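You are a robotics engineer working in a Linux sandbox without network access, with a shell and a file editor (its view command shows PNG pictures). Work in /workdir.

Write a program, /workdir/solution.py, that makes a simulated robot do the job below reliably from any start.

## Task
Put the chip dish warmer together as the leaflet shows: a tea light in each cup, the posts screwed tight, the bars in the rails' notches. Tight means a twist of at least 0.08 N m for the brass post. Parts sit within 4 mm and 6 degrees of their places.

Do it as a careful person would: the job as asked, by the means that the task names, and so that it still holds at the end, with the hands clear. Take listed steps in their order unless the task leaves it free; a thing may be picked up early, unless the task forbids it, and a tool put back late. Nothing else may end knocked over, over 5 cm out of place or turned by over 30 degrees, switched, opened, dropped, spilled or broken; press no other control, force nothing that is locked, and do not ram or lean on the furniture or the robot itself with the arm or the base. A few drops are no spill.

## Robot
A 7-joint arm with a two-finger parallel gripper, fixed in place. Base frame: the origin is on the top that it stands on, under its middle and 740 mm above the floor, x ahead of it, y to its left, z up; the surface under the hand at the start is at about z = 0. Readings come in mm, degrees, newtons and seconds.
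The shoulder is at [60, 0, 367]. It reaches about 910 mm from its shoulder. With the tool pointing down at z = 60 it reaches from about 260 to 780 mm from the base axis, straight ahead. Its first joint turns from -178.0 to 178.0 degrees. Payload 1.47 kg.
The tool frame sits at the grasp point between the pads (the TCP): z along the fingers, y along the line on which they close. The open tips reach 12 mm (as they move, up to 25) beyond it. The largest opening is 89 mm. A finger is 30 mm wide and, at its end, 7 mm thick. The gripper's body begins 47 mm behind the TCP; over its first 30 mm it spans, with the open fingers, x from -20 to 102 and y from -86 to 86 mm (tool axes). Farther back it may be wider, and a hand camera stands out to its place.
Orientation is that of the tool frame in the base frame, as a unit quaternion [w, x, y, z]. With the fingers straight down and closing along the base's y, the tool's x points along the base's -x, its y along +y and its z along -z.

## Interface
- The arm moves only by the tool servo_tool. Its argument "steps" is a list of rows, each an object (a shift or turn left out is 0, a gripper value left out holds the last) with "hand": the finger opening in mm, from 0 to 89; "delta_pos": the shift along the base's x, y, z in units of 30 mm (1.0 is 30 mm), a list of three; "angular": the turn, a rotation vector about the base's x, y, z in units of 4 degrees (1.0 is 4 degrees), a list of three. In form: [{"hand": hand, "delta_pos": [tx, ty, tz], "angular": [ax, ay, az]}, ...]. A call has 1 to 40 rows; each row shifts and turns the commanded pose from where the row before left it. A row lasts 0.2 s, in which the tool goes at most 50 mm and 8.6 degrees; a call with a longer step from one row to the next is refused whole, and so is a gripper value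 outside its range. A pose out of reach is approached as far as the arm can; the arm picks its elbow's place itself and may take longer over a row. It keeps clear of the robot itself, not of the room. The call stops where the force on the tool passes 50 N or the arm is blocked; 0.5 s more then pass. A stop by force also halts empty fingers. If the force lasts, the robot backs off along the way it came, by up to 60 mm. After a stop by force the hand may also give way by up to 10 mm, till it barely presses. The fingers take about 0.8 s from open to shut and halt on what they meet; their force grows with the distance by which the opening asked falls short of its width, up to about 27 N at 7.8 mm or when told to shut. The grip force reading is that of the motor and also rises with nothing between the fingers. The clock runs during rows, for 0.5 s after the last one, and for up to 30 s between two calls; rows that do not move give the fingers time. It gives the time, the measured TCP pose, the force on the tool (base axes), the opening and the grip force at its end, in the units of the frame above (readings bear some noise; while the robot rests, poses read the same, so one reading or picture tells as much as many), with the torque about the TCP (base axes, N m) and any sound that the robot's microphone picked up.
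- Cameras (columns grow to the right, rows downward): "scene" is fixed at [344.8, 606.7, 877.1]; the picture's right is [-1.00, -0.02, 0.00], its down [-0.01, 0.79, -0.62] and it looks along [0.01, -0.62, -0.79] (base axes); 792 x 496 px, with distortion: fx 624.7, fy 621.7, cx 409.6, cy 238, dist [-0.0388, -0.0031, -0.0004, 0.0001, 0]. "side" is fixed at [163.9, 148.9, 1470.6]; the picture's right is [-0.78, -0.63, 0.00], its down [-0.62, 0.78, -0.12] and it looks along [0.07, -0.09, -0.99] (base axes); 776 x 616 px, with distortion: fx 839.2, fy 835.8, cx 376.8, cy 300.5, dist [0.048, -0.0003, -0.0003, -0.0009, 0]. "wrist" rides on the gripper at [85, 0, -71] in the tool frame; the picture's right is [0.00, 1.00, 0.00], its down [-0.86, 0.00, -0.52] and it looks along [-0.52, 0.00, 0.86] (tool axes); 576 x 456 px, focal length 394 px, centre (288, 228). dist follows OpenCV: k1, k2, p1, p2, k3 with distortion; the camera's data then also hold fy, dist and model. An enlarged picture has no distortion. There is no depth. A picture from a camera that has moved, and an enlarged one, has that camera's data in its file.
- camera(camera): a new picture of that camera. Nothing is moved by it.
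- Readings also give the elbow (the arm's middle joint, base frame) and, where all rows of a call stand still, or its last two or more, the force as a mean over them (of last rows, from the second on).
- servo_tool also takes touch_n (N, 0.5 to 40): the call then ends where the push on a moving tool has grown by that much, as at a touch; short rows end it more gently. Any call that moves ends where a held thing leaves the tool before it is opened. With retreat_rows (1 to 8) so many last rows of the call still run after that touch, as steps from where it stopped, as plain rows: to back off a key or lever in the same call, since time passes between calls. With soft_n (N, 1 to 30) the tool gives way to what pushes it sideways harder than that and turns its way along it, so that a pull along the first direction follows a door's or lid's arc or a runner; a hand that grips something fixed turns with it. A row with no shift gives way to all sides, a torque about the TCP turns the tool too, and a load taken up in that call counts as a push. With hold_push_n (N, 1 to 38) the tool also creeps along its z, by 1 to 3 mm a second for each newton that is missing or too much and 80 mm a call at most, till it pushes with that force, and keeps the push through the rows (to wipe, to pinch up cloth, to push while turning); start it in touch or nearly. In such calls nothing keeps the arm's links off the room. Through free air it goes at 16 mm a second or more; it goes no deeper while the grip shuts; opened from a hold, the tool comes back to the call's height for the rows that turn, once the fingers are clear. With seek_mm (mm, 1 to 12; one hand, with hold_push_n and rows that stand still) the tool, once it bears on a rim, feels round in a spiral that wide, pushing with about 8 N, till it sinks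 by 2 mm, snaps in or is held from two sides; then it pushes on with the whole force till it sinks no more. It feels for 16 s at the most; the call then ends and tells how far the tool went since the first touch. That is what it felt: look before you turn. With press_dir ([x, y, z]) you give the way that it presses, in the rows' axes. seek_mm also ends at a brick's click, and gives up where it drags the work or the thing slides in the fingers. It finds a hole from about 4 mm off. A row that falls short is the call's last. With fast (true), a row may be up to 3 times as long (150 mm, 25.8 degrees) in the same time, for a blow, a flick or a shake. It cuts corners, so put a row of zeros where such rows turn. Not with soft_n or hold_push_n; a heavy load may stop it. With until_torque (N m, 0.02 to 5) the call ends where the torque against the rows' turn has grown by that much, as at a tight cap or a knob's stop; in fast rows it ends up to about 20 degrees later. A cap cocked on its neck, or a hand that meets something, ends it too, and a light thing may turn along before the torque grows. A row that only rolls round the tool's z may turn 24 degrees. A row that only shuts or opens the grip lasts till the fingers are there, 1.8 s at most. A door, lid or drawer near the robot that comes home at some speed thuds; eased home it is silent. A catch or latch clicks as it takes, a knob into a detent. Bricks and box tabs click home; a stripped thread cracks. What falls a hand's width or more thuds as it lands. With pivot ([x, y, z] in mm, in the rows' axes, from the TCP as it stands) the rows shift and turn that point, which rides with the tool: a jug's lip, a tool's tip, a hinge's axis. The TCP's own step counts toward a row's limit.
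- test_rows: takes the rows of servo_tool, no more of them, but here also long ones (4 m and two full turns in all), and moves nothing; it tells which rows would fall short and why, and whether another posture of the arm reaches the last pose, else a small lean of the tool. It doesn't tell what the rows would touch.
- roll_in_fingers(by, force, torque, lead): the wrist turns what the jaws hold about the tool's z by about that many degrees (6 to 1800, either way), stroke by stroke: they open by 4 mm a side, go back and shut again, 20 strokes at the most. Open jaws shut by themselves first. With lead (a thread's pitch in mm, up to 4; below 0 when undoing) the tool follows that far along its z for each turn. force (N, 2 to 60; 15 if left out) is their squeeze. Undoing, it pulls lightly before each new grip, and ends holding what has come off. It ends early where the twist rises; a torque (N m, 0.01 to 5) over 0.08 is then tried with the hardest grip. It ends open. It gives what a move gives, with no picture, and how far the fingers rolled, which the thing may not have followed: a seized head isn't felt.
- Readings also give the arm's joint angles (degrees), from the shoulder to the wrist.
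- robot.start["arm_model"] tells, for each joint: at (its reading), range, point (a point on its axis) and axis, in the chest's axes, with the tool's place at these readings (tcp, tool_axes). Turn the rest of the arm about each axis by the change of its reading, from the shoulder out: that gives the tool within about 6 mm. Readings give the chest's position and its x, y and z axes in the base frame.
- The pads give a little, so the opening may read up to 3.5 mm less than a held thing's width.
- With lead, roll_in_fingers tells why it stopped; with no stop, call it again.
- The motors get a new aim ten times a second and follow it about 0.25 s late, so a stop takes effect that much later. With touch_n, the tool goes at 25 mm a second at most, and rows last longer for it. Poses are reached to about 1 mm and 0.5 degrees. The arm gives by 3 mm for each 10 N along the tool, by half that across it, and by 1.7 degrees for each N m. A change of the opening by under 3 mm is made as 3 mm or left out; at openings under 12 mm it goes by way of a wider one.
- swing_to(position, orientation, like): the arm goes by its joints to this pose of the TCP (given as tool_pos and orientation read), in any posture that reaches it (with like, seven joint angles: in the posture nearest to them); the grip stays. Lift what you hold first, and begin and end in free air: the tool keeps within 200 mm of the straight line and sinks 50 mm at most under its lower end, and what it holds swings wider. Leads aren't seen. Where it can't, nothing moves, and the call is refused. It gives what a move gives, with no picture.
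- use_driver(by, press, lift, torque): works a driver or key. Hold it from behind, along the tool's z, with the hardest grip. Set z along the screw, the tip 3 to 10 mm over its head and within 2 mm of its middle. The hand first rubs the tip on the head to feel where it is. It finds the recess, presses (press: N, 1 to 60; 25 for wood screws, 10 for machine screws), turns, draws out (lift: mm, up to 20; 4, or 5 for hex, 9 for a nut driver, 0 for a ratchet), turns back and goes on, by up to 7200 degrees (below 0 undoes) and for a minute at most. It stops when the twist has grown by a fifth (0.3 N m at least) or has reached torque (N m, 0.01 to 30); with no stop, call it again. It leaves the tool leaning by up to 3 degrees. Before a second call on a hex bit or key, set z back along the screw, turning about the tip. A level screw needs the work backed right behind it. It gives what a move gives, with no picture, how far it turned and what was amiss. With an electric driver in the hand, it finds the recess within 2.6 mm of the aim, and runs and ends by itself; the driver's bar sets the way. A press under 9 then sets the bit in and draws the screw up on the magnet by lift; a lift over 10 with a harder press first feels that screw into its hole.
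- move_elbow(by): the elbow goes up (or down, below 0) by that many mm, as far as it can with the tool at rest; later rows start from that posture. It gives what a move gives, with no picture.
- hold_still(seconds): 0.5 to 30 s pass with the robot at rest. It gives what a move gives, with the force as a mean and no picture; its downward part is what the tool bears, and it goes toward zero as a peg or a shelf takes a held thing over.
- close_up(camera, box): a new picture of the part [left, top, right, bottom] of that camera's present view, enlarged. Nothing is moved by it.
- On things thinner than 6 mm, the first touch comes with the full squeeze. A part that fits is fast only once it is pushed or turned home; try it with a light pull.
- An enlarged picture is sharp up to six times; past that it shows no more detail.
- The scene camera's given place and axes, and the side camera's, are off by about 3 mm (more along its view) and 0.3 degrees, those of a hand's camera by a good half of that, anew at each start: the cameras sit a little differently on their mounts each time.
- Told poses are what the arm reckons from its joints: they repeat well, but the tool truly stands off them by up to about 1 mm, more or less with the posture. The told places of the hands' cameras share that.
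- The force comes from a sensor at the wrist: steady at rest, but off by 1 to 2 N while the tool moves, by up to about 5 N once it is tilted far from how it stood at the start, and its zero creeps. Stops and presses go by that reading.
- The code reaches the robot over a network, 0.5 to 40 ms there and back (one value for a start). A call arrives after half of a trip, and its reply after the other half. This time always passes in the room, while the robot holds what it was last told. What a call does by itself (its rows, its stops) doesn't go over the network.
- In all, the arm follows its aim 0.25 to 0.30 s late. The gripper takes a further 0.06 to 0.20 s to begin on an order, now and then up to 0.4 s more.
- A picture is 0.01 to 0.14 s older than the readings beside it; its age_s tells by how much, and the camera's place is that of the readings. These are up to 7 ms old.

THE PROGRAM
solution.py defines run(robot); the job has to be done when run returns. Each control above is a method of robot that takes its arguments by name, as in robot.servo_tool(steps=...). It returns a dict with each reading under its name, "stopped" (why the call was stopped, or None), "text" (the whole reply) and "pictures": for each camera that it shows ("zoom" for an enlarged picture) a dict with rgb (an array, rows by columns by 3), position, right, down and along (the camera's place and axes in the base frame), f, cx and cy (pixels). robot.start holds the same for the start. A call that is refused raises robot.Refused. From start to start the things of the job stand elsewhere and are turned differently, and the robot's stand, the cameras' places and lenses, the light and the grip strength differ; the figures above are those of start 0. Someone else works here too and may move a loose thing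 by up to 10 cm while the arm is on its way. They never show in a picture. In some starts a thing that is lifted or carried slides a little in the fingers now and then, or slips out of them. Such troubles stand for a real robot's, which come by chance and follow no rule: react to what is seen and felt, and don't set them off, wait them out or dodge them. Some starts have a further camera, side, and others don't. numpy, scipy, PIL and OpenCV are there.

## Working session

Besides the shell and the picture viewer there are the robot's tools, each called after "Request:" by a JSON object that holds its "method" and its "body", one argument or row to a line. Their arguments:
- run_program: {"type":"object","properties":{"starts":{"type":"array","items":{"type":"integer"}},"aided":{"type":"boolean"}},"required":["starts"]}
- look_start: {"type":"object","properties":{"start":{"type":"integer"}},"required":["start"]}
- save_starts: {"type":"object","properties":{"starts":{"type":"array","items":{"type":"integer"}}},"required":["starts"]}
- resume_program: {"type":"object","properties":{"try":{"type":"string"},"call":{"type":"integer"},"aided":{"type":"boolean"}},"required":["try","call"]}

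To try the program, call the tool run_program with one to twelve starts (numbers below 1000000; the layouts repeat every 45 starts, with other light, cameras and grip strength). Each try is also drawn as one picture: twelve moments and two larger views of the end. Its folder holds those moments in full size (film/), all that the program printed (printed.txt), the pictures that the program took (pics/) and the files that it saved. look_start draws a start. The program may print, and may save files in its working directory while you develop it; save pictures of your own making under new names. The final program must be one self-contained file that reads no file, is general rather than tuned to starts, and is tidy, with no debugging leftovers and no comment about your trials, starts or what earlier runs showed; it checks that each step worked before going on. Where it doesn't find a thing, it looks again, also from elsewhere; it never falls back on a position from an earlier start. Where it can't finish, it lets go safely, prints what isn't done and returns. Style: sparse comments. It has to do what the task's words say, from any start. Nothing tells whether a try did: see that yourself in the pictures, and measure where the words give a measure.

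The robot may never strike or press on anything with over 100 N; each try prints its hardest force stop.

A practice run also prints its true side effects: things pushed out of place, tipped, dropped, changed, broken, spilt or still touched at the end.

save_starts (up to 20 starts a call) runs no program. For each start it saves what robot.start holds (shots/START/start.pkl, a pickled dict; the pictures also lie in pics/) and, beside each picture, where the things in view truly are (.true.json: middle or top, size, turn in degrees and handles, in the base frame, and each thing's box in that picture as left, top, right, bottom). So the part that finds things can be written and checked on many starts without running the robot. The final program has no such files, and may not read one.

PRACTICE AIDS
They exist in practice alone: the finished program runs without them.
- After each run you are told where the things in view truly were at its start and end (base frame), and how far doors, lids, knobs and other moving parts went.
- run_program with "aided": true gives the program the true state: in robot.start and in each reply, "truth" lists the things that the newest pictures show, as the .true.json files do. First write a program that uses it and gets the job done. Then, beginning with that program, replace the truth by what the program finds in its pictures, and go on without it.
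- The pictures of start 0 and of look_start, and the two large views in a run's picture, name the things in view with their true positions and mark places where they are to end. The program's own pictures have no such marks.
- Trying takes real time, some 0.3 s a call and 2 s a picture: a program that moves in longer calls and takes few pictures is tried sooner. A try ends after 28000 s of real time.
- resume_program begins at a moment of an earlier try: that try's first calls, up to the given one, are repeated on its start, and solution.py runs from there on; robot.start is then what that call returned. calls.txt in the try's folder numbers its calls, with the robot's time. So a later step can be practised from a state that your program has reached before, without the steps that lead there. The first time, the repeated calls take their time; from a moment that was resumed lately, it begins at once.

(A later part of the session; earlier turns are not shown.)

```bash
cd /workdir && cat src/h_plan.py
```

```text
# ---------------------------------------------------------------- planning

NOTHING = (math.inf, None, None)
BACK_OFF, SLIDE = 45.0, 30.0
LEANS = {lean: abs(lean) / 12 for lean in range(-30, 31, 10)}
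SLANTS = {-40: 1.5, -35: 0.3, -30: 0.3, 45: 1.0, 50: 0.3, 55: 0.0, 60: 0.5}
GRIP_DEPTH = {CUP: 9.5, LIGHT: 9.0, POST: 25.0, RAIL: 12.0, BAR: 12.0}


def to_be_screwed(thing):
    return thing.shape is POST and upright(thing.pose)


def tips_apart(shape):
    """The opening with which the fingertips bear on the thing's top."""
    return 34 if shape is CUP else 0


def backed(tool, by=BACK_OFF):
    return tool.shifted(-by * tool.R[:, 2])


@functools.lru_cache(None)
def grip_pose(width, depth, lean):
    """The tool in a frame on top of what it grips (x ahead, z up), with the pads so deep and centred."""
    R = facing(0, lean)
    x, z = np.meshgrid(np.arange(-15.0, 16), tip_depth(width) - np.arange(35.0))
    pad = np.stack([x, 0 * x, z], -1).reshape(-1, 3) @ R.T
    bottom = pad[:, 2].min()
    return Pose((-pad[pad[:, 2] < bottom + depth, 0].mean(), 0, -depth - bottom), R)


def top_side(shape, pose):
    """The direction that will point up when the thing rests level, as it lies now."""
    _, y, z = pose.R.T
    if upright(pose):
        return z
    return y * np.sign(y[2]) if shape in (BAR, RAIL) else unit(Z - z * z[2])


def holds(shape, pose, righting):
    """Where the thing can be pinched: the direction along the pads, the part between them, and offsets along them."""
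    x, _, z = pose.R.T
    body = pose(shape.solids[0].corners)
    if shape in (BAR, RAIL):
        offsets = (0, -12, 12, -24, 24, -45, 45, -58, 58) if shape is BAR else (0, -10, 10)
        return [(ahead, body, offsets) for ahead in (x, -x)]
    if upright(pose):
        return [(unit(np.cross(turn(Z, yaw) @ Y, z)), body, [0]) for yaw in range(0, 360, 15)]
    ways = [(ahead, body, (0, -7, 7, -14, 14) if shape is POST else [0]) for ahead in (z, -z)]
    if not righting:
        ways += [(unit(np.cross(ahead, Z)), pose(shape.corners), (-3, 3, -8, 8)) for ahead in (z, -z)]
    return ways


def grasps(shape, pose, righting=False):
    """Ways to take the thing from above: cost, tool pose and width. A quarter turn needs a slanted grasp."""
    up, depth, leans = top_side(shape, pose), GRIP_DEPTH[shape], LEANS
    if upright(pose):
        leans = {0: 0} if shape is POST else LEANS
    elif shape in (BAR, RAIL):
        depth = 11.0 if shape is BAR else 8.5
    else:
        depth, leans = shape.solids[0].radius + 8, SLANTS if righting else LEANS
    for ahead, part, offsets in holds(shape, pose, righting):
        R = np.column_stack([ahead, np.cross(up, ahead), up])
        low, high = (part @ R).min(0), (part @ R).max(0)
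        frame, width = Pose(R @ (*(low + high)[:2] / 2, high[2]), R), round(high[1] - low[1])
        for lean, offset in itertools.product(leans, offsets):
            tool = frame.shifted(offset * ahead) * grip_pose(width, depth, lean)
            if leans is not SLANTS or tool.R[:, 2] @ pose.R[:, 2] < 0:
                cost = abs(offset) / 12 + leans[lean] + 7 * (width > 60)
                yield cost + strain(tool) + strain(backed(tool)) / 2, tool, width


def opening_for(room, tool, width, thing, pose):
    """The widest opening with which the hand can come to the thing at this pose, and what that costs."""
    skin, needed = hand_skin(width)
    if (tool(skin)[:, 2] - needed).min() > room.support(pose.p) and room.clearance([tool], width, [thing]) > 0:
        way = [backed(tool, by) for by in (0, 15, 30, BACK_OFF)]
        for cost, spare in ((0, 22), (1, 15), (3, 9)):
            skin, needed = hand_skin(round(width + spare))
            if (room.clearance(way, width + spare, [thing]) > 0
                    and (thing.shape.distance(pose.local(tool(skin))) > needed).all()):
                cost += 2 * (room.clearance([tool.shifted(6 * Z)], width + spare, [thing]) < 4)
                return cost + (max(0, 125 - room.headroom(wrist_of(tool) + SHOULDER)) / 25) ** 2, width + spare
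    return math.inf, None


def best_release(room, thing, held, width, places, now):
    """The easiest of the (cost, pose) places for a thing so held: cost, place and opening."""
    options = []
    for cost, place in places:
        tool = place * held.inv()
        options.append((cost + strain(tool) + abs(twist_of(tool) - twist_of(now)) / 200, place, tool))
    best = NOTHING
    for cost, place, tool in sorted(options, key=first)[:100]:
        if cost >= best[0]:
            break
        extra, opening = opening_for(room, tool, width, thing, place)
        best = min(best, (cost + extra + strain(backed(tool)) / 2, place, opening), key=first)
    return best


def doubt(room, tool):
    return sum(4 * tool.near(failed, 30, 25) for failed in room.failed_grasps)


def best_grasp(room, thing, places, now=None):
    """The easiest grasp that also serves for one of the places: cost, tool pose, and details
    (the width held, the opening before that, and the tool's pose at that place)."""
    options = []
    righting = not upright(thing.pose) and any(upright(place) for _, place in places)
    for cost, tool, width in grasps(thing.shape, thing.pose, righting):
        detour = now is not None and not backed(tool).near(now, 10, 9)
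        options.append((cost + doubt(room, tool) + 3 * detour, tool, width))
    best, least = NOTHING, min(map(first, places), default=math.inf)
    for cost, tool, width in sorted(options, key=first):
        if cost + least >= best[0] - 0.5:
            break
        extra, opening = opening_for(room, tool, width, thing, thing.pose)
        if cost + extra < best[0]:
            held = tool.inv() * thing.pose
            later, place, _ = best_release(room, thing, held, width, places, tool)
            if place:
                best = min(best, (cost + extra + later, tool, (width, opening, place * held.inv())), key=first)
    return best


def best_slide(room, thing, places):
    """How a thing that can't be gripped is best slid, with the fingertips on its top: cost, tool pose and shift."""
    pose, width, best = thing.pose, tips_apart(thing.shape), NOTHING
    points, spot = pose(thing.shape.skin), spot_of(thing.shape, pose)
    top = points[np.linalg.norm((points - spot.p)[:, :2], axis=1) < 25, 2].max()
    for way in range(0, 360, 30):
        frame = flat(*spot.p[:2], top, heading(spot.R[:, 0]) + way)
        shift = frame.R @ X * SLIDE
        gaps = [room.distance(points + k * shift + 2.5 * Z, [thing], ground=False).min() for k in (0, 0.3, 0.7)]
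        if min(gaps) < min(gaps[0] - 1, 3) or room.support(pose.p + shift) != room.support(pose.p):
            continue
        thing.pose = pose.shifted(0.7 * shift)
        later = min(best_grasp(room, thing, places)[0], 30) + (25 - min(gaps[-1], 25)) / 3
        thing.pose = pose
        for yaw, lean in itertools.product(range(0, 360, 90), (0, -15, -30, 15)):
            tool = frame * flat(-4, 0, 0, yaw) * grip_pose(width, 0.5, lean)
            cost = later + strain(tool) + abs(lean) / 10 + yaw % 180 / 45 + doubt(room, tool)
            if cost < best[0] and room.clearance([backed(tool, 3), backed(tool, 3).shifted(shift)], width, [thing]) > 0:
                best = (cost, tool, shift)
    return best


def turned_places(shape, pose, step=15):
    """The pose and those that look the same."""
    return [(0, pose * flat(0, 0, 0, yaw)) for yaw in range(0, 360, 180 if shape in (BAR, RAIL) else step)]


def free_places(room, thing, attitude=np.eye(3), away_from=None):
    """Roomy places on the board, within easy reach and on the way to the plate, each with its cost."""
    shape, spots = thing.shape, []
    height = -(shape.corners @ attitude[2]).min()
    yaws = range(0, 180, 30) if shape in (BAR, RAIL) else [0]
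    for u, v, yaw in itertools.product(range(-360, 361, 30), range(-130, 101, 25), yaws):
        pose = room.board * flat(u, v, height, yaw) * Pose(R=attitude)
        cost = (across(pose.p - thing.pose.p) + across(pose.p - room.plate.pose.p) / 2) / 150
        cost += abs(across(pose.p - SHOULDER) - 390) / 70
        if (BOARD.distance(room.board.local(pose(shape.corners * 1.15)) * [1, 1, 0] - Z) < 0).all():
            spots.append((cost, pose))
    places = []
    for cost, pose in sorted(spots, key=first):
        points = pose(shape.skin[::3])
        spare = room.distance(points, [thing], ground=False).min()
        if away_from:
            spare = min(spare, PLATE.distance(away_from.local(points)).min())
        if spare > 16:
            places += [(cost + (40 - spare) / 6, Pose(pose.p, p.R @ attitude))
                       for _, p in turned_places(shape, Pose(pose.p, pose.R @ attitude.T), 30)]
            if len(places) >= 200:
                break
    return places


def seat_places(thing, seat):
    """The poses in which the thing can go to this seat. A bar taken on its side goes into the notches aslant
    and settles when it is let go."""
    places = turned_places(thing.shape, seat)
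    if upright(thing.pose):
        return places
    side = math.copysign(1, thing.pose.R[2, 1])
    return [(0, pose * Pose((0, -2.1 * side, 2.5), turn(X, 20 * side))) for _, pose in places]


def righting_places(room, thing):
    """Where a thing on its side can be stood up. A rail is set on its edge and falls the rest of the way."""
    if thing.shape is not RAIL:
        return free_places(room, thing)
    places = free_places(room, thing, turn(X, math.copysign(46, thing.pose.R[2, 1])))
    return [(cost + 2 * lift, pose.shifted(lift * Z)) for cost, pose in places[:40] for lift in (0, 2)]


def resting_places(room, thing, away_from=None):
    """Places for the thing as it lies. One on its side is laid so that it can be righted next."""
    shape = thing.shape

    def later(pose):
        if upright(pose):
            return 0
        if shape in (BAR, RAIL):
            return 8 * abs(pose.R[:, 0] @ unit((pose.p - SHOULDER) * [1, 1, 0]))
        cost, tool, width = min(grasps(shape, pose, righting=True), key=first)
        return cost + opening_for(room, tool, width, thing, pose)[0] if cost < 3 else 12

    attitude = turn_between(top_side(shape, thing.pose) @ thing.pose.R, Z)
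    return [(cost + later(pose), pose) for cost, pose in free_places(room, thing, attitude, away_from)]


def way_out(room, thing):
    """What it costs to bring the thing into the open, the thing, and the places for it."""
    places = resting_places(room, thing)
    cost = best_grasp(room, thing, places)[0]
    return cost if cost < math.inf else 30 + best_slide(room, thing, places)[0], thing, places


def plate_shift(room):
    """A pose near the plate's first one in which the hand can turn over each stud, and the things in its way."""
    def awkwardness(pose):
        cost = 0.0
        for stud in pose([(x, y, 60) for x, y in STUDS]):
            cost += (max(0, 235 - across(stud - SHOULDER)) / 10) ** 2
            cost += (max(0, 58 - STAND.distance(stud)) / 5) ** 2
        return cost + np.linalg.norm(pose.p - room.plate.pose.p) / 40

    def in_the_way(pose):
        return [t for t in room.things if any(PLATE.distance(p.local(t.pose(t.shape.skin))).min() < 8
                                              for p in in_steps(room.plate.pose, [pose], 15))]

    home = room.board.shifted((PLATE_TOP - BOARD_TOP) * Z)
    options = [home.shifted(turn(Z, way) @ X * by).turned(Z, yaw)
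               for way, by, yaw in itertools.product(range(0, 360, 10), (20, 30, 40), range(-20, 21, 5))]
    best = (awkwardness(room.plate.pose) - 3, None, [])
    for cost, pose in sorted(((awkwardness(p) + abs(wrap(heading(p.R[:, 0]) - heading(home.R[:, 0]))) / 20, p)
                              for p in options), key=first):
        if cost >= best[0]:
            break
        blocking = in_the_way(pose)
        best = min(best, (cost + sum(2 if t.shape.radius < 50 else 5 for t in blocking), pose, blocking), key=first)
    return best[1:]
```

```bash
cd /workdir && cat src/i_handle.py
```

```text
# ---------------------------------------------------------------- handling things

SURVEY = [(255, 135), (275, -70), (0, -10), (-280, -60), (-280, 90)]
OUTSKIRTS = [(400, 0), (330, 270), (120, 260), (100, -130), (-120, -130), (-450, 0), (-420, 180)]
SIDES = [(-60, -25, 0), (60, -25, 0), (0, 55, 0)]
OVERHEAD = 45.0
# How a load may have slid along its length.
SLIPS = {BAR: np.outer((-6, -3, 3, 6), X), RAIL: np.outer((-6, -3, 3, 6), X), POST: np.outer(range(-20, 0, 4), Z)}

Load = collections.namedtuple("Load", "thing held width")


class Handler:
    """Looks for things, picks them up and sets them down."""

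    def __init__(self, robot):
        self.robot, self.arm = robot, Arm(robot)
        self.room = self.load = self.grasp = None

    def lowest_part(self, width):
        return self.load.held(self.load.thing.shape.skin) if self.load else fingers(round(width)).corners

    def spare(self, tools, width):
        """The least room round the hand and its load at these poses."""
        skip, part = [self.load.thing] if self.load else [], self.lowest_part(width)
        return min(self.room.clearance(tools, width, skip),
                   self.room.distance(np.vstack([t(part) for t in tools]), skip).min())

    def route(self, goal, width):
        """The lowest path to the goal on which the hand and its load stay clear."""
        arm, part = self.arm, self.lowest_part(width)
        wanted = min(11, self.spare([arm.aim], width) - 2, self.spare([goal], width) - 2)
        nearest = min(215, across(wrist_of(arm.aim)) - 3, across(wrist_of(goal)) - 3)
        lowest = min(arm.aim.p[2], goal.p[2])
        if across(goal.p - arm.aim.p) > 30:
            lowest += max(0, OVERHEAD - min(t.at_height(lowest)(part)[:, 2].min() for t in (arm.aim, goal)))
        best = (min(wanted, 2) - 1, None)
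        for rise, bulge in sorted(itertools.product((0, 25, 50, 80, 120, 170, 240), (0, 30, 70, 130)), key=sum):
            for path in arcs(arm.aim, goal, lowest + rise, bulge):
                tools = in_steps(arm.aim, path, 25) or [goal]
                if best[0] < wanted and min(across(wrist_of(t)) for t in tools) >= nearest:
                    best = max(best, (self.spare(tools, width) - (rise + bulge) / 100, path), key=first)
        return best[1]

    def rise(self, height):
        """Lifts the hand into the open, stepping aside where the arm would meet the robot's body."""
        arm = self.arm
        for way in (0, 90, 0, -90, -90, 180, 0, 90):
            outward = (arm.aim.p - SHOULDER) * [1, 1, 0]
            high = arm.aim.shifted(-max(0, across(outward) - 480) * unit(outward)).at_height(max(arm.aim.p[2], height))
            if not jammed(arm.follow(self.route(high, arm.width) or [high], rest=1)) or arm.tool.p[2] > 200:
                return
            aside = in_steps(arm.aim, [arm.aim.shifted(turn(Z, heading(outward) + way) @ (45, 0, 10))], 10)
            if self.spare(aside, arm.width) > min(2, self.spare([arm.aim], arm.width) - 1):
                arm.follow(aside, touch_n=8)

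    def regroup(self, goal, onward, rolling, unease):
        """Swings to a posture high over the goal or to one side of it, if one promises less unease than this."""
        arm, linkage, way, options = self.arm, self.arm.linkage, heading(goal.p - SHOULDER), []
        for bearing in (way, np.clip(way - 30, -75, 75), np.clip(way + 30, -75, 75)):
            hub = Pose(SHOULDER + turn(Z, bearing) @ (340, 0, -50), facing(bearing))
            postures = linkage.postures(hub)
            costs = linkage.forecast(postures, hub, arcs(hub, goal, goal.p[2] + 40)[0] + onward, rolling, self.room)
            costs += np.abs(postures - arm.joints).max(1) / 150 + abs(bearing - way) / 40
            options += [(cost, hub, posture) for cost, posture in zip(costs, postures) if cost < unease - 1]
        if options:
            self.rise(options[0][1].p[2])
        for _, hub, posture in sorted(options, key=first)[:16]:
            if arm.tool.p[2] < 200 or arm.swing(hub, posture):
                return

    def travel(self, goal, hand=None, onward=(), rolling=False):
        """Goes to the goal, in a posture that also serves for the poses that are to follow."""
        arm, onward = self.arm, list(onward)
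        width, bearable = max(hand or 0, arm.width), 9 if self.load else 2.5

        def outlook(path):
            return arm.linkage.forecast(arm.joints[None], arm.aim, path + onward, rolling, self.room)[0]

        path = self.route(goal, width)
        unease = outlook(path) if path else math.inf
        for _ in range(2):
            if unease > bearable:
                self.regroup(goal, onward, rolling, unease)
                path = self.route(goal, width)
            stopped = arm.follow(path, hand=hand, rest=2) if path else "the way is blocked"
            if stopped and not jammed(stopped):
                break
            unease = math.inf if stopped else outlook([])
            if unease < 2 * bearable:
                break
        if stopped:
            raise Setback(stopped)
        arm.settle()

    def look(self):
        return self.arm.view(*self.arm.picture())

    def picture_of(self, point, distance=340.0, twist=0.0):
        """A picture of the point from as straight above as the arm can take it."""
        options = []
        for lean, side in itertools.product(range(25, -31, -5), (0, -30, 30, -60, 60, -90, 90)):
            R = facing(heading(point - SHOULDER) + twist + side, lean)
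            tool = Pose(point - R @ self.arm.mount((0, 0, distance)), R)
            options.append((strain(tool) + abs(lean - 20) / 20 + abs(side) / 60, tool))
        for cost, tool in sorted(options, key=first):
            if cost < math.inf and self.room.clearance([tool], 89) > 15:
                self.travel(tool, hand=89)
                return self.arm.picture()
        raise Setback("no place to look from")

    def fit_plate(self, view, afresh=False):
        """The plate's pose: near the known one, or wherever the view shows it."""
        room, starts = self.room, [self.room.plate.pose]
        if afresh:
            starts += [fit(PLATE, start, [view], (8, 8, 0.3, 0.05, 0.05, 3))[1]
                       for start in starts + find_plate(view, room.plate.pose)]
            if len(room.installed(RAIL)) == 2:  # they hide most of the plate's outline
                score, pose = best_fit(BOTH_RAILS, starts, [view.without(room.installed(BAR))],
                                       (3, 3, 0.3, 0.05, 0.05, 1.5))
                if score > 0.3:
                    return pose
        view = view.without(room.placed([room.plate]))
        score, pose = best_fit(PLATE_FACE, starts, [view], (2, 2, 0.2, 0.03, 0.03, 0.7), reach=1.6)
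        if score < (0.23 if afresh else 0.15) or filled(PLATE_FACE, pose, [view])[0] < 0.75:
            raise Setback("the plate is not where it was")
        return pose

    def missing(self):
        return collections.Counter(COUNTS) - collections.Counter(t.shape for t in self.room.things)

    def take_stock(self, views):
        """Adds the missing parts that the views show."""
        room = self.room
        for shape, count in self.missing().items():
            known = room.placed([] if shape is BAR else [room.plate]) + room.fixtures()[:2]
            room.things += detect(shape, [view.without(known) for view in views], room, count)

    def views_round(self, point):
        return [self.arm.view(*self.picture_of(point + self.room.board.R @ by, 320)) for by in SIDES]

    def take_stock_of_fallen(self, views, near):
        """Adds missing parts, also those that have fallen onto others."""
        self.take_stock(views)
        for shape in self.missing():
            self.room.things += detect_perched(shape, views, self.room, near)

    def search(self, near, shape=None):
        """Looks round, beginning at this point, till no part is missing or one of this shape is at hand."""
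        room = self.room
        spots = [sorted((room.board((u, v, 0)) for u, v in group), key=lambda p: np.linalg.norm(p - near))
                 for group in (SURVEY, OUTSKIRTS)]
        for point in [near] + spots[0] + spots[1]:
            if not self.missing() or room.loose(shape):
                return
            with contextlib.suppress(Setback):
                self.take_stock([self.arm.view(*self.picture_of(point))])

    def refit(self, thing, views):
        """Measures the thing anew; forgets it if it has gone, or has moved between the views."""
        room, shape = self.room, thing.shape
        room.things.remove(thing)
        spot = spot_of(shape, thing.pose)
        starts = resting_poses(shape, spot, views[0], room) + [(thing.pose, TILTED)]
        if perched(thing, room):
            starts += perched_poses(shape, spot, views[0], room) + [(thing.pose, PERCHED)]
        pose = fit_resting(shape, starts, views, room)[1]
        if not all(plausible(shape, fit(shape, pose, [view], SNUG, reach=1.0)[0], pose, [view]) for view in views):
            raise Setback(f"the {shape.name} is not where it was")
        roll = heading(pose.R[2]) - heading(thing.pose.R[2])  # keeps the same side uppermost
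        thing.pose = pose * flat(0, 0, 0, roll - wrap(roll, 180) if shape in (BAR, RAIL) else roll)
        room.things.append(thing)

    def straddle(self, thing, places):
        """Brings the fingers round the thing so that it can go to one of the places."""
        arm, now, from_above = self.arm, None, []
        if thing.shape is POST and not upright(thing.pose):  # seen end on, its ends look alike
            from_above = [arm.view(*self.picture_of(thing.pose.p, 190))]
            self.refit(thing, from_above)
        for _ in range(4):
            _, tool, details = best_grasp(self.room, thing, places, now)
            if tool is None:
                raise Setback(f"no way to take the {thing.shape.name}")
            width, opening, release = details
            if now and backed(tool).near(now, 10, 9):
                break
            self.grasp, onward = tool, [tool] + arcs(tool, release, release.p[2] + 45)[0]
            self.travel(backed(tool), opening, onward, rolling=to_be_screwed(thing))
            self.refit(thing, [self.look()] + from_above)
            now = arm.aim
        else:
            raise Setback(f"the {thing.shape.name} can't be made out")
        arm.move([backed(tool, 34), tool], step=5, hand=opening, touch_n=6)
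        arm.align(tool, 0.4 if to_be_screwed(thing) else 1.3)
        held = arm.tool.inv() * thing.pose
        held.p[1] = (tool.inv() * thing.pose).p[1]
        self.load = Load(thing, held, width)

    def pick(self, thing, places):
        self.straddle(thing, places)
        arm, low, unloaded = self.arm, self.arm.aim, self.arm.force[2]
        arm.move([low.shifted(20 * Z)], step=10, hand=0, wait=2)
        if not self.holding():
            raise Setback(f"the grip missed the {thing.shape.name}")
        if unloaded - arm.force[2] > 9:
            arm.follow([low], step=4)
            self.let_go(self.load.width + 12)
            raise Setback(f"the {thing.shape.name} is stuck")
        self.grasp = None

    def holding(self):
        return abs(self.arm.width - self.load.width) < 3.6

    def carry(self, places, height):
        """Takes the load to so high over the best of the places; returns that place and the opening for it."""
        thing, held, width = self.load
        _, place, opening = best_release(self.room, thing, held.shifted(1.5 * Z), width, places, self.arm.aim)
        if place is None:
            raise Setback(f"no way to set the {thing.shape.name} down")
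        tool = place * held.inv()
        self.travel(tool.shifted(height * Z), onward=[tool], rolling=to_be_screwed(thing))
        return place, min(opening, width + 15)

    def refit_load(self, view):
        """Measures how the load sits between the fingers."""
        (thing, held, width), tool = self.load, self.arm.tool
        if not self.holding():
            raise Setback(f"the {thing.shape.name} has slipped out")
        view = view.without([(t.shape, t.pose) for t in self.room.things if t.shape is thing.shape and t is not thing])
        tries = [(1.0, held, (2, 0.7, 0.7, 0.3, 0.7, 0.3)), (0.88, held, (6, 0.7, 5, 1.5, 8, 1.5))]
        shape, fits = CLOSE_UP.get(thing.shape, thing.shape), []
        for start in (held * Pose(by) for by in SLIPS.get(thing.shape, ())):
            if thing.shape is not BAR or any(view.sees((tool * start)(head)).all() for head in shape.marks):
                tries.append((0.95, start, (2, 0.7, 1.5, 0.3, 4, 0.3)))
        for share, start, slack in tries:
            score, pose = fit(shape, tool * start, [view], slack, tool.R, reach=slack[0])
            fits.append((share * score, pose))
        score, pose = max(fits, key=first)
        if score > 0.15:
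            self.load = Load(thing, tool.inv() * pose, width)
        thing.pose = tool * self.load.held

    def lower(self, place, height, tolerance=0.4):
        """Lowers the load onto its place, feeling its way for the last `height`; returns how far it stays above."""
        arm, tool = self.arm, place * self.load.held.inv()
        arm.move([tool.shifted((height + 3) * Z)], step=5, touch_n=8)
        arm.align(tool, tolerance)
        stopped = arm.follow([arm.aim.shifted(-(height + 5.5) * Z)], step=1.8, touch_n=4)
        if not self.holding():
            raise Setback(stopped or "the load has slipped out")
        return arm.tool.p[2] - tool.p[2]

    def let_go(self, opening):
        arm, load = self.arm, self.load
        load.thing.pose, self.load = arm.tool * load.held, None
        arm.follow([backed(arm.aim)], step=15, hand=opening, wait=2, rest=1)

    def set_down(self, places):
        place, opening = self.carry(places, 25)
        self.refit_load(self.look())
        self.lower(place, 3, tolerance=2)
        self.let_go(opening)

    def slide(self, thing, places):
        """Presses on the thing's top and draws it along; it follows by a part of the way."""
        arm, before = self.arm, thing.pose.p
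        _, tool, shift = best_slide(self.room, thing, places)
        if tool is None:
            raise Setback(f"no way to move the {thing.shape.name}")
        self.grasp = tool
        self.travel(backed(tool), tips_apart(thing.shape), onward=[tool, tool.shifted(shift)])
        self.refit(thing, [self.look()])
        tool = tool.shifted(thing.pose.p - before)
        arm.follow([backed(tool, 8), backed(tool, -4)], step=4, touch_n=3)
        arm.follow([arm.aim.shifted(shift)], step=3, wait=2, hold_push_n=7)
        arm.aim = arm.tool
        arm.move([backed(arm.aim)], step=15, rest=1)
        view = self.look().without(self.room.placed([thing, self.room.plate]))
        thing.pose = best_fit(thing.shape, [thing.pose.shifted(k / 5 * shift) for k in range(6)], [view], TILTED)[1]

    def relocate(self, thing, places):
        for _ in range(3):
            if best_grasp(self.room, thing, places)[1]:
                break
            self.slide(thing, places)
        self.pick(thing, places)
        self.set_down(places)
```

```bash
cd /workdir && cat src/j_job.py; cat dev_hook.py; cat dev_drop.py; cat brief.sh
```

```text
# ---------------------------------------------------------------- the job

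SEATS = ([(CUP, flat(x, 0, 7)) for x in RINGS] + [(LIGHT, flat(x, 0, 13.5)) for x in RINGS]
         + [(POST, flat(x, y, 32.5)) for x, y in STUDS] + [(RAIL, seat) for seat in RAIL_SEATS]
         + [(BAR, flat(x, 0, 65.7, 90)) for x in sorted(NOTCHES, key=abs)])
# How far over its seat each part is let go or begins to thread, and how far it is lowered into it before that.
SHORT = {CUP: 0.0, LIGHT: 2.5, POST: 3.8, RAIL: 0.0, BAR: 0.0}
ENTRY = {CUP: 3.0, LIGHT: 7.5, POST: 8.2, RAIL: 15.0, BAR: 8.0}
STROKE, TIGHT = 240.0, 0.16
TOO_HARD = 22


class Job(Handler):
    def assemble(self):
        self.persist(self.survey)
        self.persist(self.slide_plate)
        for _ in range(3):
            for shape, seat in self.open_seats():
                self.persist(self.install, shape, seat)
            self.persist(self.inspect)
            if not self.open_seats():
                return

    def open_seats(self):
        things = self.room.things if self.room else []
        return [(shape, seat) for shape, seat in SEATS if not any(t.seat is seat for t in things)]

    def persist(self, step, *arguments):
        for _ in range(10):
            try:
                return step(*arguments)
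            except Setback as setback:
                print(f"Trying again: {setback}.")
                if self.grasp:
                    self.room.failed_grasps.append(self.grasp)
                    self.grasp = None
                with contextlib.suppress(Setback):
                    self.recover()
        raise Setback("too many setbacks")

    def free_hand(self):
        """Sets down what the hand holds and draws it back."""
        arm, room = self.arm, self.room
        if self.load and self.holding():
            thing = self.load.thing
            with contextlib.suppress(Setback):
                arm.move([arm.aim.shifted(20 * Z)], step=10)
                thing.pose = arm.tool * self.load.held
                self.set_down(resting_places(room, thing))
        if self.load and self.holding():
            arm.follow([arm.aim.at_height(TABLE_TOP)], step=4, touch_n=5)
        if self.load:
            room.things.remove(self.load.thing)
            opening, self.load = max(self.load.width, arm.width) + 9, None
            arm.follow([], hand=min(opening, 89))
        if arm.tool.p[2] < 130:
            arm.follow([backed(arm.aim, 30)], step=15)

    def recover(self):
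        """Frees the hand and looks anew at everything near it."""
        if self.room is None:
            return
        room, spot = self.room, self.arm.tool.p * [1, 1, 0] + BOARD_TOP * Z
        self.free_hand()
        views = self.views_round(spot)
        over_plate = self.measure_plate()
        room.things = [t for t in room.things if t.seat or sum(v.sees(t.pose(t.shape.skin)).all() for v in views) < 2]
        for shape, seat in self.open_seats():
            if seat in room.tried_seats:
                self.verify(shape, seat, over_plate)
        self.take_stock_of_fallen(views, spot)
        for shape, seat in self.open_seats():  # one may have fallen right into a seat
            gaps = [np.linalg.norm(t.pose.p - room.plate.pose(seat.p)) for t in room.loose(shape)]
            if shape is not POST and min(gaps, default=math.inf) < 4:
                self.verify(shape, seat, over_plate)

    def survey(self):
        """Finds the plate, roughly with the scene camera, and then everything with the wrist camera."""
        arm, self.room = self.arm, None
        picture = self.robot.camera(camera="scene")["pictures"]["scene"]
        plates = find_plate(View(picture, camera_of(picture)))
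        try:
            if not plates:
                raise Setback("the plate doesn't show")
            self.room = Room(plates[0])
            pictures = [self.picture_of(self.room.board((u, v, 0))) for u, v in SURVEY]
            arm.calibrate(pictures)
            views = [arm.view(*picture) for picture in pictures]
            self.room = Room(self.fit_plate(views[SURVEY.index((0, -10))], afresh=True))
        except Setback:
            self.room = None
            aside = Pose(R=turn(Z, -35 if arm.aim.p[1] > 0 else 35)) * arm.aim
            arm.move([arm.aim.at_height(350), aside.at_height(350)])
            raise
        self.take_stock(views)
        self.search(self.room.board((*OUTSKIRTS[0], 0)))

    def measure_plate(self):
        view = self.arm.view(*self.picture_of(self.room.plate.pose.p, 280))
        self.room.move_plate(self.fit_plate(view, afresh=True))
        return view

    def slide_plate(self):
        """Drags the plate clear of the robot's stand, by one of its far studs and then the other."""
        room = self.room
        goal, blocking = plate_shift(room)
        if goal is None:
            return
        for thing in blocking:
            self.relocate(thing, resting_places(room, thing, away_from=goal))
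        for _ in range(6):
            left, stud = max((across(goal(stud) - room.plate.pose(stud)), stud)
                             for stud in ((-STUD_X, -STUD_Y, 0), (STUD_X, -STUD_Y, 0)))
            if left < 5:
                return
            self.drag(stud, goal(stud))
            self.measure_plate()
        raise Setback("the plate doesn't follow")

    def drag(self, stud, target):
        """Pinches the stud, with the fingers closing along its way, and takes it to the target."""
        arm, room, width = self.arm, self.room, 2 * STUD.solids[0].radius
        way, height = heading(target - room.plate.pose(stud)), (tip_depth(width) + 3.5) * Z
        tool = min((Pose(room.plate.pose(stud) + height, facing(way + side)) for side in (90, -90)), key=strain)
        self.travel(backed(tool), width + 22, onward=[tool, tool.shifted(target - room.plate.pose(stud))])
        room.move_plate(self.fit_plate(self.look()))
        tool = Pose(room.plate.pose(stud) + height, tool.R)
        arm.move([backed(tool, 18), tool], step=5, touch_n=6)
        arm.move([], hand=0)
        if abs(arm.width - width) < 3.6:
            end = Pose((*target[:2], tool.p[2]), tool.R)
            with contextlib.suppress(Setback):
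                arm.move([end], step=2.5, rest=2, touch_n=28)
                arm.align(end, 1.5)
        arm.move([backed(arm.aim)], step=15, hand=width + 22, wait=2)

    def install(self, shape, seat):
        """Fetches the handiest part of this shape, standing it up or moving it into the open first if need be."""
        room = self.room
        if not room.loose(shape):
            self.take_stock_of_fallen(self.views_round(room.plate.pose.p), room.plate.pose.p)
            self.search(room.plate.pose.p, shape)
        self.tighten_posts_on_studs()
        if (shape, seat) not in self.open_seats():
            return
        if not room.loose(shape):
            raise Setback(f"no {shape.name} is to be seen")
        strays = [t for t in room.things if not t.seat and room.support(t.pose.p) > BOARD_TOP + 5]
        for thing in strays:
            if thing.shape is not shape:
                self.relocate(thing, resting_places(room, thing))

        def next_step(thing):
            if upright(thing.pose) or shape is BAR:
                places = seat_places(thing, room.plate.pose * seat.shifted(SHORT[shape] * Z))
            else:
                places = righting_places(room, thing)
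            return best_grasp(room, thing, places)[0], thing, places

        things = [t for t in strays if t.shape is shape] or room.loose(shape)
        for _ in range(7):
            for group in ([t for t in things if upright(t.pose)], things):
                cost, thing, places = min(map(next_step, group), key=first, default=NOTHING)
                if cost <= TOO_HARD:
                    break
            if cost > TOO_HARD:
                _, thing, places = min((way_out(room, t) for t in things), key=first)
                self.relocate(thing, places)
            elif upright(thing.pose) or shape is BAR:
                self.pick(thing, places)
                return self.insert(seat, places)
            else:
                self.relocate(thing, places)
                thing.pose = flat(*thing.pose.p[:2], BOARD_TOP - shape.bounds.low[2], heading(thing.pose.R[:, 0]))
            things = [thing]
        raise Setback(f"the {shape.name} can't be brought to its place")

    def tighten_posts_on_studs(self):
        """A post that already stands on a stud may be fast to it, so it isn't lifted."""
        for thing, (shape, seat) in itertools.product(self.room.loose(POST), self.open_seats()):
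            home = self.room.plate.pose * seat
            if shape is POST and upright(thing.pose) and across(thing.pose.p - home.p) < 12:
                thing.pose = home
                self.straddle(thing, turned_places(POST, home))
                self.finish(seat, self.load.width + 15)

    def aim_at(self, shape, place):
        """Measures the load and what it goes onto; returns the corrected place."""
        room, view = self.room, self.look()
        seat = room.plate.pose.inv() * place
        self.refit_load(view)
        room.move_plate(self.fit_plate(view))
        place = room.plate.pose * seat
        if shape is POST:
            guides = [(STUD, room.plate.pose * flat(*seat.p[:2], 0))]
        else:
            under = {LIGHT: CUP, BAR: RAIL}.get(shape)
            guides = [(under, t.pose) for t in room.things
                      if t.shape is under and t.seat and across(t.pose.p - place.p) < under.radius]
        view, shifts = view.without([(shape, self.load.thing.pose)]), []
        for guide, expected in guides:
            score, pose = fit(guide, expected, [view], (1.5, 1.5, 0.2, 0.05, 0.05, 0.2), reach=1.6)
            shifts += [pose.p - expected.p] * (score > 0.25)
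        return place.shifted(np.mean(shifts or [0 * Z], axis=0) * [1, 1, 0])

    def insert(self, seat, places):
        thing, arm, room = self.load.thing, self.arm, self.room
        shape = thing.shape
        room.tried_seats += [seat] * (shape is not POST)
        for _ in range(3):
            place, opening = self.carry(places, ENTRY[shape] + 27)
            place = self.aim_at(shape, place)
            places, home = [(0, place)], (place * self.load.held.inv()).p[2] + max(ENTRY[shape] / 2, 2.2)
            self.lower(place, ENTRY[shape])
            if arm.tool.p[2] > home:
                arm.call("servo_tool", steps=[{}] * 3, hold_push_n=6, seek_mm=3, press_dir=[0, 0, -1])
            if arm.tool.p[2] < home:
                break
            arm.move([arm.aim.shifted(15 * Z)], step=10)
        else:
            raise Setback(f"the {shape.name} won't go in")
        self.finish(seat, opening)

    def finish(self, seat, opening):
        """Leaves the load at its seat, screwed tight if it is a post."""
        room, thing = self.room, self.load.thing
        tight = thing.shape is not POST or self.screw()
        self.let_go(opening)
        if not tight:
            raise Setback("the post won't tighten")
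        room.tried_seats.append(seat)
        if not self.verify(thing.shape, seat, self.look()):
            raise Setback(f"the {thing.shape.name} doesn't sit right")

    def screw(self):
        """Turns the post down in strokes and then in small steps, reading the twist at rest. Ends open."""
        arm, start, tight = self.arm, self.arm.joints[6], False
        pressing = arm.tool.p - 0.5 * Z
        go_back = functools.partial(arm.roll, at=pressing + 1.5 * Z, per_row=23, hand=self.load.width + 8, wait=2)
        for _ in range(9):
            if go_back(-STROKE / 2 - arm.joints[6]):
                return False
            idle = arm.torque[2]
            stopped = arm.roll(STROKE, pressing, 12, hand=0, wait=1, until_torque=0.08)
            for _ in range(8 if stopped and "torque" in stopped else 0):
                stopped = arm.roll(6, arm.aim.p, 2, rest=2)
                tight = arm.torque[2] - idle > TIGHT
                if tight or stopped:
                    break
            if tight or stopped or not self.holding():
                break
        go_back(start - arm.joints[6])
        return tight

    def verify(self, shape, seat, view):
        """Notes what the view shows at a seat: the part in its place (True), a loose one astray, or none."""
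        room, home = self.room, self.room.plate.pose * seat
        room.things = [t for t in room.things if t.shape is not shape or across(t.pose.p - home.p) > 15]
        view = view.without([(t.shape, t.pose) for t in room.things if t.pose.p[2] > home.p[2] + 3])
        tight = fit(shape, home, [view], (1.5, 1.5, 0.7, 0.5, 0.5, 0.5), reach=2)
        loose = fit(shape, home, [view], (6, 6, 6, 8, 8, 8), reach=6)
        score, pose = loose if 0.85 * loose[0] > tight[0] + 0.03 else tight
        if score < 0.18 or not coloured(shape, score, filled(shape, pose, [view])[0]):
            return False
        sits = pose.near(home, 6, 9) if shape is LIGHT else pose.near(home, 4, 5)  # glare swells a tea light
        room.things.append(Thing(shape, home, seat) if sits else Thing(shape, pose))
        return sits

    def inspect(self):
        view = self.measure_plate()
        for shape, seat in SEATS:
            if shape is BAR:
                self.verify(shape, seat, view)

    def withdraw(self):
        if self.room:
            with contextlib.suppress(self.robot.Refused):
                self.free_hand()
                self.rise(220)


def run(robot):
    job = Job(robot)
    try:
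        job.assemble()
    except (Setback, robot.Refused) as trouble:
        print(f"Stopping: {trouble}.")
    job.withdraw()
    missing = collections.Counter(shape.name for shape, _ in job.open_seats())
    listed = ", ".join(f"{n} x {name}" for name, n in missing.items())
    print(f"Not installed: {listed}." if missing else "All assembled.")

# ---- development hooks
import pickle, time as _time, traceback, builtins
LOGF=[]
def print(*a,**k):
    if SPY is None: return builtins.print(*a,**k)
    if not LOGF: LOGF.append(open('log.txt','a',buffering=1))
    builtins.print(*a,file=LOGF[0])
    if str(a[0])[:6] in ('Trying','Stoppi','All as','Not in'): builtins.print(f'#{SPY.n}',*a)
NAME={'candle cup':CUP,'tea light':LIGHT,'brass post':POST,'notched rail':RAIL,'grid bar':BAR}
BYNAME={s.name:s for s in COUNTS}
class Spy:
    def __init__(s,r): s.r=r; s.start=r.start; s.Refused=r.Refused; s.n=globals().get('CALL0',0); s.truth=r.start.get('truth'); s.t=r.start.get('time',0)
    def __getattr__(s,k):
        f=getattr(s.r,k)
        def g(**kw):
            w0=_time.time(); t0=s.t
            try: r=f(**kw)
            except s.Refused as e: print(f'  #{s.n} REFUSED',k,str(e)[:250]); raise
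            if any('out of reach' in q for q in r): print(f'  #{s.n+1} REACH',np.round(r['joint angles']),r['elbow'],[l for l in r['text'].split(chr(10)) if 'out of reach' in l][0][:250])
            s.n+=1; s.t=r.get('time',s.t); c=COST.setdefault(k,[0,0,0]); c[0]+=1; c[1]+=s.t-t0; c[2]+=_time.time()-w0
            if k=='roll_in_fingers': print(f'  #{s.n} roll',r.get('fingers rolled'),r.get('strokes'),r['tool_pos'],r['wrist_torque'],np.round(r['joint angles']))
            if 'sound' in str(r.get('text')) or 'hear' in str(r.get('text')): print(f'  #{s.n} SOUND',[l for l in r['text'].split(chr(10)) if 'sound' in l or 'hear' in l])
            if r.get('truth'): s.truth=r['truth']
            if r.get('stopped') and "row's line" not in r['stopped'] and 'torque grew' not in r['stopped']: print(f'  #{s.n} {k} stopped:',r['stopped'][:110],r.get('wrist_force'))
            return r
        return g
COST={}; SPY=None; SHOTS=[]
ARM0={'arm_model': {'at': [83.47, -43.63, -62.46, 126.07, -38.42, 80.31, -143.16], 'range': [[-175.0, 175.0], [-116.0, 118.0], [-175.0, 175.0], [-3.0, 181.0], [-175.0, 175.0], [-95.0, 178.0], [-175.0, 175.0]], 'point': [[60.0, 0.0, 0.0], [60.0, 0.0, 0.0], [37.0, -200.9, 212.1], [85.3, -188.7, 228.9], [392.5, -18.7, 231.1], [392.5, -18.7, 231.1], [453.4, 26.8, 134.1]], 'axis': [[0.0, 0.0, 1.0], [-0.9935, 0.1137, 0.0], [-0.0784, -0.6855, 0.7238], [-0.3865, 0.6902, 0.6118], [0.789, 0.591, -0.1683], [-0.5996, 0.8003, -0.001], [0.0006, -0.0008, -1.0]], 'slides': [False, False, False, False, False, False, False], 'tcp': [453.5, 26.7, -15.7], 'tool_axes': [[-1.0, 0.0, -0.0006], [0.0, 1.0, -0.0008], [0.0006, -0.0008, -1.0]]}, 'chest position': [0.1, -0.0, 367.0]}
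def err(shape,pose):
    T=[t for t in (SPY.truth or []) if NAME.get(t['name']) is shape]
    if not T: return ''
    t=min(T,key=lambda t:np.linalg.norm(t['centre']-pose.p))
    return f"e{(pose.p-t['centre']).round(1)} tilt {angle_between(pose.R[:,2],Z):.0f}/{t['tilt']}"
def overlay(view,items,label):
    im=np.ascontiguousarray((255*(view.rgb/255.)**.7).astype(np.uint8))
    for sh,pose in items:
        for u,v in view.project(outline(sh,pose,view)[0]): cv2.circle(im,(int(u+.5),int(v+.5)),0,(0,255,255),-1)
    cv2.putText(im,f'{SPY.n} {label}',(4,16),0,.55,(255,0,255),2)
    cv2.imwrite(f'o{SPY.n:04d}_{len(SHOTS)}.jpg',im[:,:,::-1],[1,93]); SHOTS.append(1)
def snapshot(job,label):
    r=job.room; P=lambda p: None if p is None else (p.p.tolist(),p.R.tolist())
    st=dict(call=SPY.n,plate=P(r.plate.pose),board=P(r.board),mount=P(job.arm.mount),aim=P(job.arm.aim),
        things=[(t.shape.name,P(t.pose),P(t.seat)) for t in r.things],load=job.load and (r.things.index(job.load[0]),P(job.load[1]),job.load[2]))
    pickle.dump(st,open(f'state{SPY.n}.pkl','wb')); print(f'-- #{SPY.n} t={SPY.t:.0f} {label}')
def restore(robot,st):
    P=lambda p: None if p is None else Pose(*p)
    if 'arm_model' not in robot.start: robot.start=dict(robot.start,**ARM0)
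    if 'wrist' not in (robot.start.get('pictures') or {}):
        robot.start=dict(robot.start); robot.start['pictures']={'wrist':dict(position=[0,0,0],right=X,down=Y,along=Z)}
    job=Job(robot); job.room=r=Room(P(st['plate'])); r.board=P(st['board']); job.arm.mount=P(st['mount']); job.arm.aim=P(st['aim'])
    for n,p,s in st['things']:
        t=Thing(BYNAME[n],P(p)); t.seat=s and min((q for sh,q in SEATS if sh is t.shape),key=lambda q:np.linalg.norm(q.p-s[0])); r.things.append(t)
    if st['load']: job.load=Load(r.things[st['load'][0]],P(st['load'][1]),(*st['load'],22)[2])
    return job
def after(cls,name,post):
    f=getattr(cls,name)
    def g(self,*a,**k):
        r=f(self,*a,**k); post(self,r,*a); return r
    setattr(cls,name,g)
LAST={}; INDEX=[]
def _index(s,r):
    INDEX.append(dict(call=SPY.n,tool=(r[1].p,r[1].R),width=r[2],mount=(s.mount.p,s.mount.R),truth=SPY.truth,pic={k:(cv2.imencode('.png',v)[1] if k=='rgb' else v) for k,v in r[0].items()}))
    pickle.dump(INDEX[-1],open(f'view{SPY.n:04d}.pkl','wb'))
after(Arm,'picture',_index)
after(Handler,'look',lambda s,r: LAST.update(view=r))
def sf(sh,p,v): return f's{fit(sh,p,[v],(.05,)*6,reach=.6)[0]:.2f} f{filled(sh,p,[v])[0]:.2f}'
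def _refit(s,r,t,vs): print(f'  #{SPY.n} refit',t.shape.name,err(t.shape,t.pose),*[sf(t.shape,t.pose,v) for v in vs],f'pin {pin_score(t.pose,vs):.2f}' if t.shape is POST and not upright(t.pose) else ''); overlay(vs[0],[(t.shape,t.pose)],'refit')
after(Handler,'refit',_refit)
_rl=Handler.refit_load
def _refit_load(s,view):
    h0=s.load[1]; _rl(s,view); t,h,_=s.load
    print(f'  #{SPY.n} load',t.shape.name,'shift',(h.p-h0.p).round(1),turn_vector(h.R@h0.R.T).round(1),err(t.shape,s.arm.tool*h),'w',s.arm.width,sf(t.shape,s.arm.tool*h,view))
    overlay(view,[(t.shape,s.arm.tool*h),(PLATE_FACE,s.room.plate.pose)],'load')
Handler.refit_load=_refit_load
def _fp(s,r,view,*a):
    print(f'  #{SPY.n} plate',s.room.plate.pose.local(r.p).round(1),round(heading(r.R[:,0])-heading(s.room.plate.pose.R[:,0]),2),sf(PLATE_FACE,r,view.without(s.room.placed([s.room.plate]))))
    if not s.load: overlay(view,[(PLATE_FACE,r)],'plate')
after(Handler,'fit_plate',_fp)
after(Handler,'lower',lambda s,r,*a: print(f'  #{SPY.n} above {r:.1f} F',s.arm.force,'J',np.round(s.arm.reply['joint angles'])))
_sw=Arm.swing
def _swing(s,goal,like):
    j,t=s.joints,SPY.t; r=_sw(s,goal,like); print(f'  #{SPY.n} SWING',r,j.round(),'->',s.joints.round(),'off',np.abs(s.joints-like).max().round(),f'{SPY.t-t:.0f}s w{s.width:.0f}'); return r
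Arm.swing=_swing
_fo=Arm.follow
def _follow(s,path,*a,**k):
    q=s.joints[None]
    for p in in_steps(s.aim,path,30,6): q=s.linkage.toward(q,p)
    j=s.joints; r=_fo(s,path,*a,**k)
    if np.abs(q[0]-s.joints).max()>15 and not r: print(f'  #{SPY.n} MISPREDICT',j.round(),'->',s.joints.round(),'foreseen',q[0].round())
    return r
Arm.follow=_follow
after(Handler,'pick',lambda s,r,t,*a: print(f'  #{SPY.n} picked {t.shape.name} at {t.pose.p.round()} lean {math.degrees(math.asin(s.arm.tool.R[2,0])):.0f} twist {twist_of(s.arm.tool):.0f} w {s.arm.width} Fz {s.arm.force[2]}'))
after(Handler,'set_down',lambda s,r,*a: snapshot(s,'set down'))
for _n in ('survey','slide_plate','insert','recover'): after(Job,_n,lambda s,r,*a,_n=_n: s.room and snapshot(s,_n))
after(Handler,'take_stock',lambda s,r,vs: (print('  stock',[(t.shape.name[:3],*t.pose.p.round().astype(int).tolist()) for t in s.room.things if not t.seat] if len(vs)==1 else len(s.room.things)),[overlay(v,s.room.placed(),'stock') for v in vs]))
_st=Arm.settle
def _settle(s):
    if not s.tool.near(s.aim,2,1.2): print(f'  #{SPY.n} RESYNC',(s.tool.p-s.aim.p).round(1),turn_vector(s.tool.R@s.aim.R.T).round(1),np.round(s.joints))
    _st(s)
Arm.settle=_settle
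after(Job,'drag',lambda s,r,*a: print(f'  #{SPY.n} dragged',a))
ROLLS=[]
after(Arm,'roll',lambda s,r,by,*a: ROLLS.append(f"{by:.0f}:{s.torque[2]:.2f}"+(f"!J{s.joints[6]:.0f}" if r else '')))
after(Job,'screw',lambda s,r: (print(f"  #{SPY.n} screwed",r,' '.join(ROLLS),np.round(s.arm.joints),'elbow',round(s.arm.reply['elbow'][2])),ROLLS.clear()))
def _verify(s,r,sh,seat,v):
    p=s.room.plate.pose*seat; sc,q=fit(sh,p,[v],(3,3,3,4,4,4),reach=3)
    print(f'  #{SPY.n} seated',sh.name,r,f'{sc:.2f} f{filled(sh,q,[v])[0]:.2f}',p.local(q.p).round(1),turn_vector(p.R.T@q.R).round(1),err(sh,p)); overlay(v,[(sh,q)],'seated')
after(Job,'verify',_verify)
_run=run
def report(): print({k:np.round(v).tolist() for k,v in COST.items()},'cpu',round(_time.process_time()))
def run(robot): _run(spy(robot)); report()
def spy(robot):
    global SPY; SPY=Spy(robot); np.set_printoptions(suppress=True,linewidth=200); return SPY

import random
PLAN={}; SEEN=collections.Counter(); ARMED=[]
_ins=Job.insert
def _insert(s,seat,places):
    sh=s.load.thing.shape; SEEN[sh]+=1
    if not PLAN:
        random.seed(int(sum(s.room.things[-1].pose.p*1000)))
        PLAN.update({CUP:[random.choice((2,3))],LIGHT:[random.choice((1,2,3))],POST:[random.choice((1,2,3,4))],RAIL:[random.choice((1,2))],BAR:random.sample((1,2,3,4,5),2)})
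    ARMED[:]=[1]*(SEEN[sh] in PLAN[sh] and sh.name in KINDS)
    return _ins(s,seat,places)
Job.insert=_insert
KINDS=('cup','tea light','post','rail','bar')
_tr=Handler.travel
def _travel(s,goal,hand=None,onward=(),rolling=False):
    if ARMED and s.load:
        ARMED.clear(); a=s.arm; path=s.route(goal,a.width)
        poses=in_steps(a.aim,path,49) if path else []
        ks=[k for k,p in enumerate(poses) if WARMER.distance(s.room.plate.pose.local(p.p)*[1,1,0])<15]
        if ks and len(poses)<38:
            k=random.choice(ks[:4]); poses=(poses+poses[-1:]*2)[:k+2]; rows=a.rows(poses); rows[max(k-1,0)]['hand']=float(s.load.width+12)
            a.note(s.robot.servo_tool(steps=rows)); a.aim=a.tool
            print(f'  #{SPY.n} DROP',s.load.thing.shape.name,s.room.plate.pose.local(poses[k].p).round())
            raise Setback('drop')
    return _tr(s,goal,hand,onward,rolling)
Handler.travel=_travel
_tsf=Handler.take_stock_of_fallen
def _fallen(s,views,near):
    calls=[d['call'] for d in INDEX[-4:]]; snapshot(s,'before fallen'); import os; os.rename(f'state{SPY.n}.pkl',f'fallen{SPY.n}.pkl'); pickle.dump((calls,near),open(f'near{SPY.n}.pkl','wb'))
    t0=_time.process_time(); _tsf(s,views,near); r=s.room
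    T={(t['name'],tuple(t['centre'])):t for d in INDEX[-4:] for t in d['truth'] or [] if t['name'] in NAME}
    for t in T.values():
        sh=NAME[t['name']]; e=min([np.linalg.norm(x.pose.p-t['centre']) for x in r.things if x.shape is sh],default=99)
        seated=any(x.seat and x.shape is sh and np.linalg.norm(x.pose.p-t['centre'])<4 for x in r.things)
        if not seated and (e>3 or WARMER.distance(r.plate.pose.local(t['centre'])*[1,1,0])<40 and t['centre'][2]>24):
            print(f'  #{SPY.n}','MISS' if e>8 else 'FOUND',sh.name,r.plate.pose.local(t['centre']).round(),'tilt',t['tilt'],f'e {e:.1f} cpu {_time.process_time()-t0:.0f}')
    for x in r.things:
        if not x.seat and any(v.sees(x.pose.p[None])[0] for v in views) and min([np.linalg.norm(x.pose.p-t['centre']) for t in T.values() if NAME[t['name']] is x.shape],default=99)>8: print(f'  #{SPY.n} GHOST',x.shape.name,r.plate.pose.local(x.pose.p).round())
    for v in views: overlay(v,[(x.shape,x.pose) for x in r.things if not x.seat],'fallen')
Handler.take_stock_of_fallen=_fallen
_pr=print
def print(*a,**k):
    if SPY is not None and str(a[0])[:6]=='Trying': return _pr(' '+a[0][:90])
    _pr(*a,**k)
python3 res.py $1 | grep -v "SWING\|REFUSED\|screwed True\|dragged\|stock\|survey\|slide_plate\|RESYNC\|MISPRED\|it sank\|^{'cam\|load bar shift \[ *-\?[01]\.\| plate \[.* s0\.[3-9]" | cut -c1-200
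```

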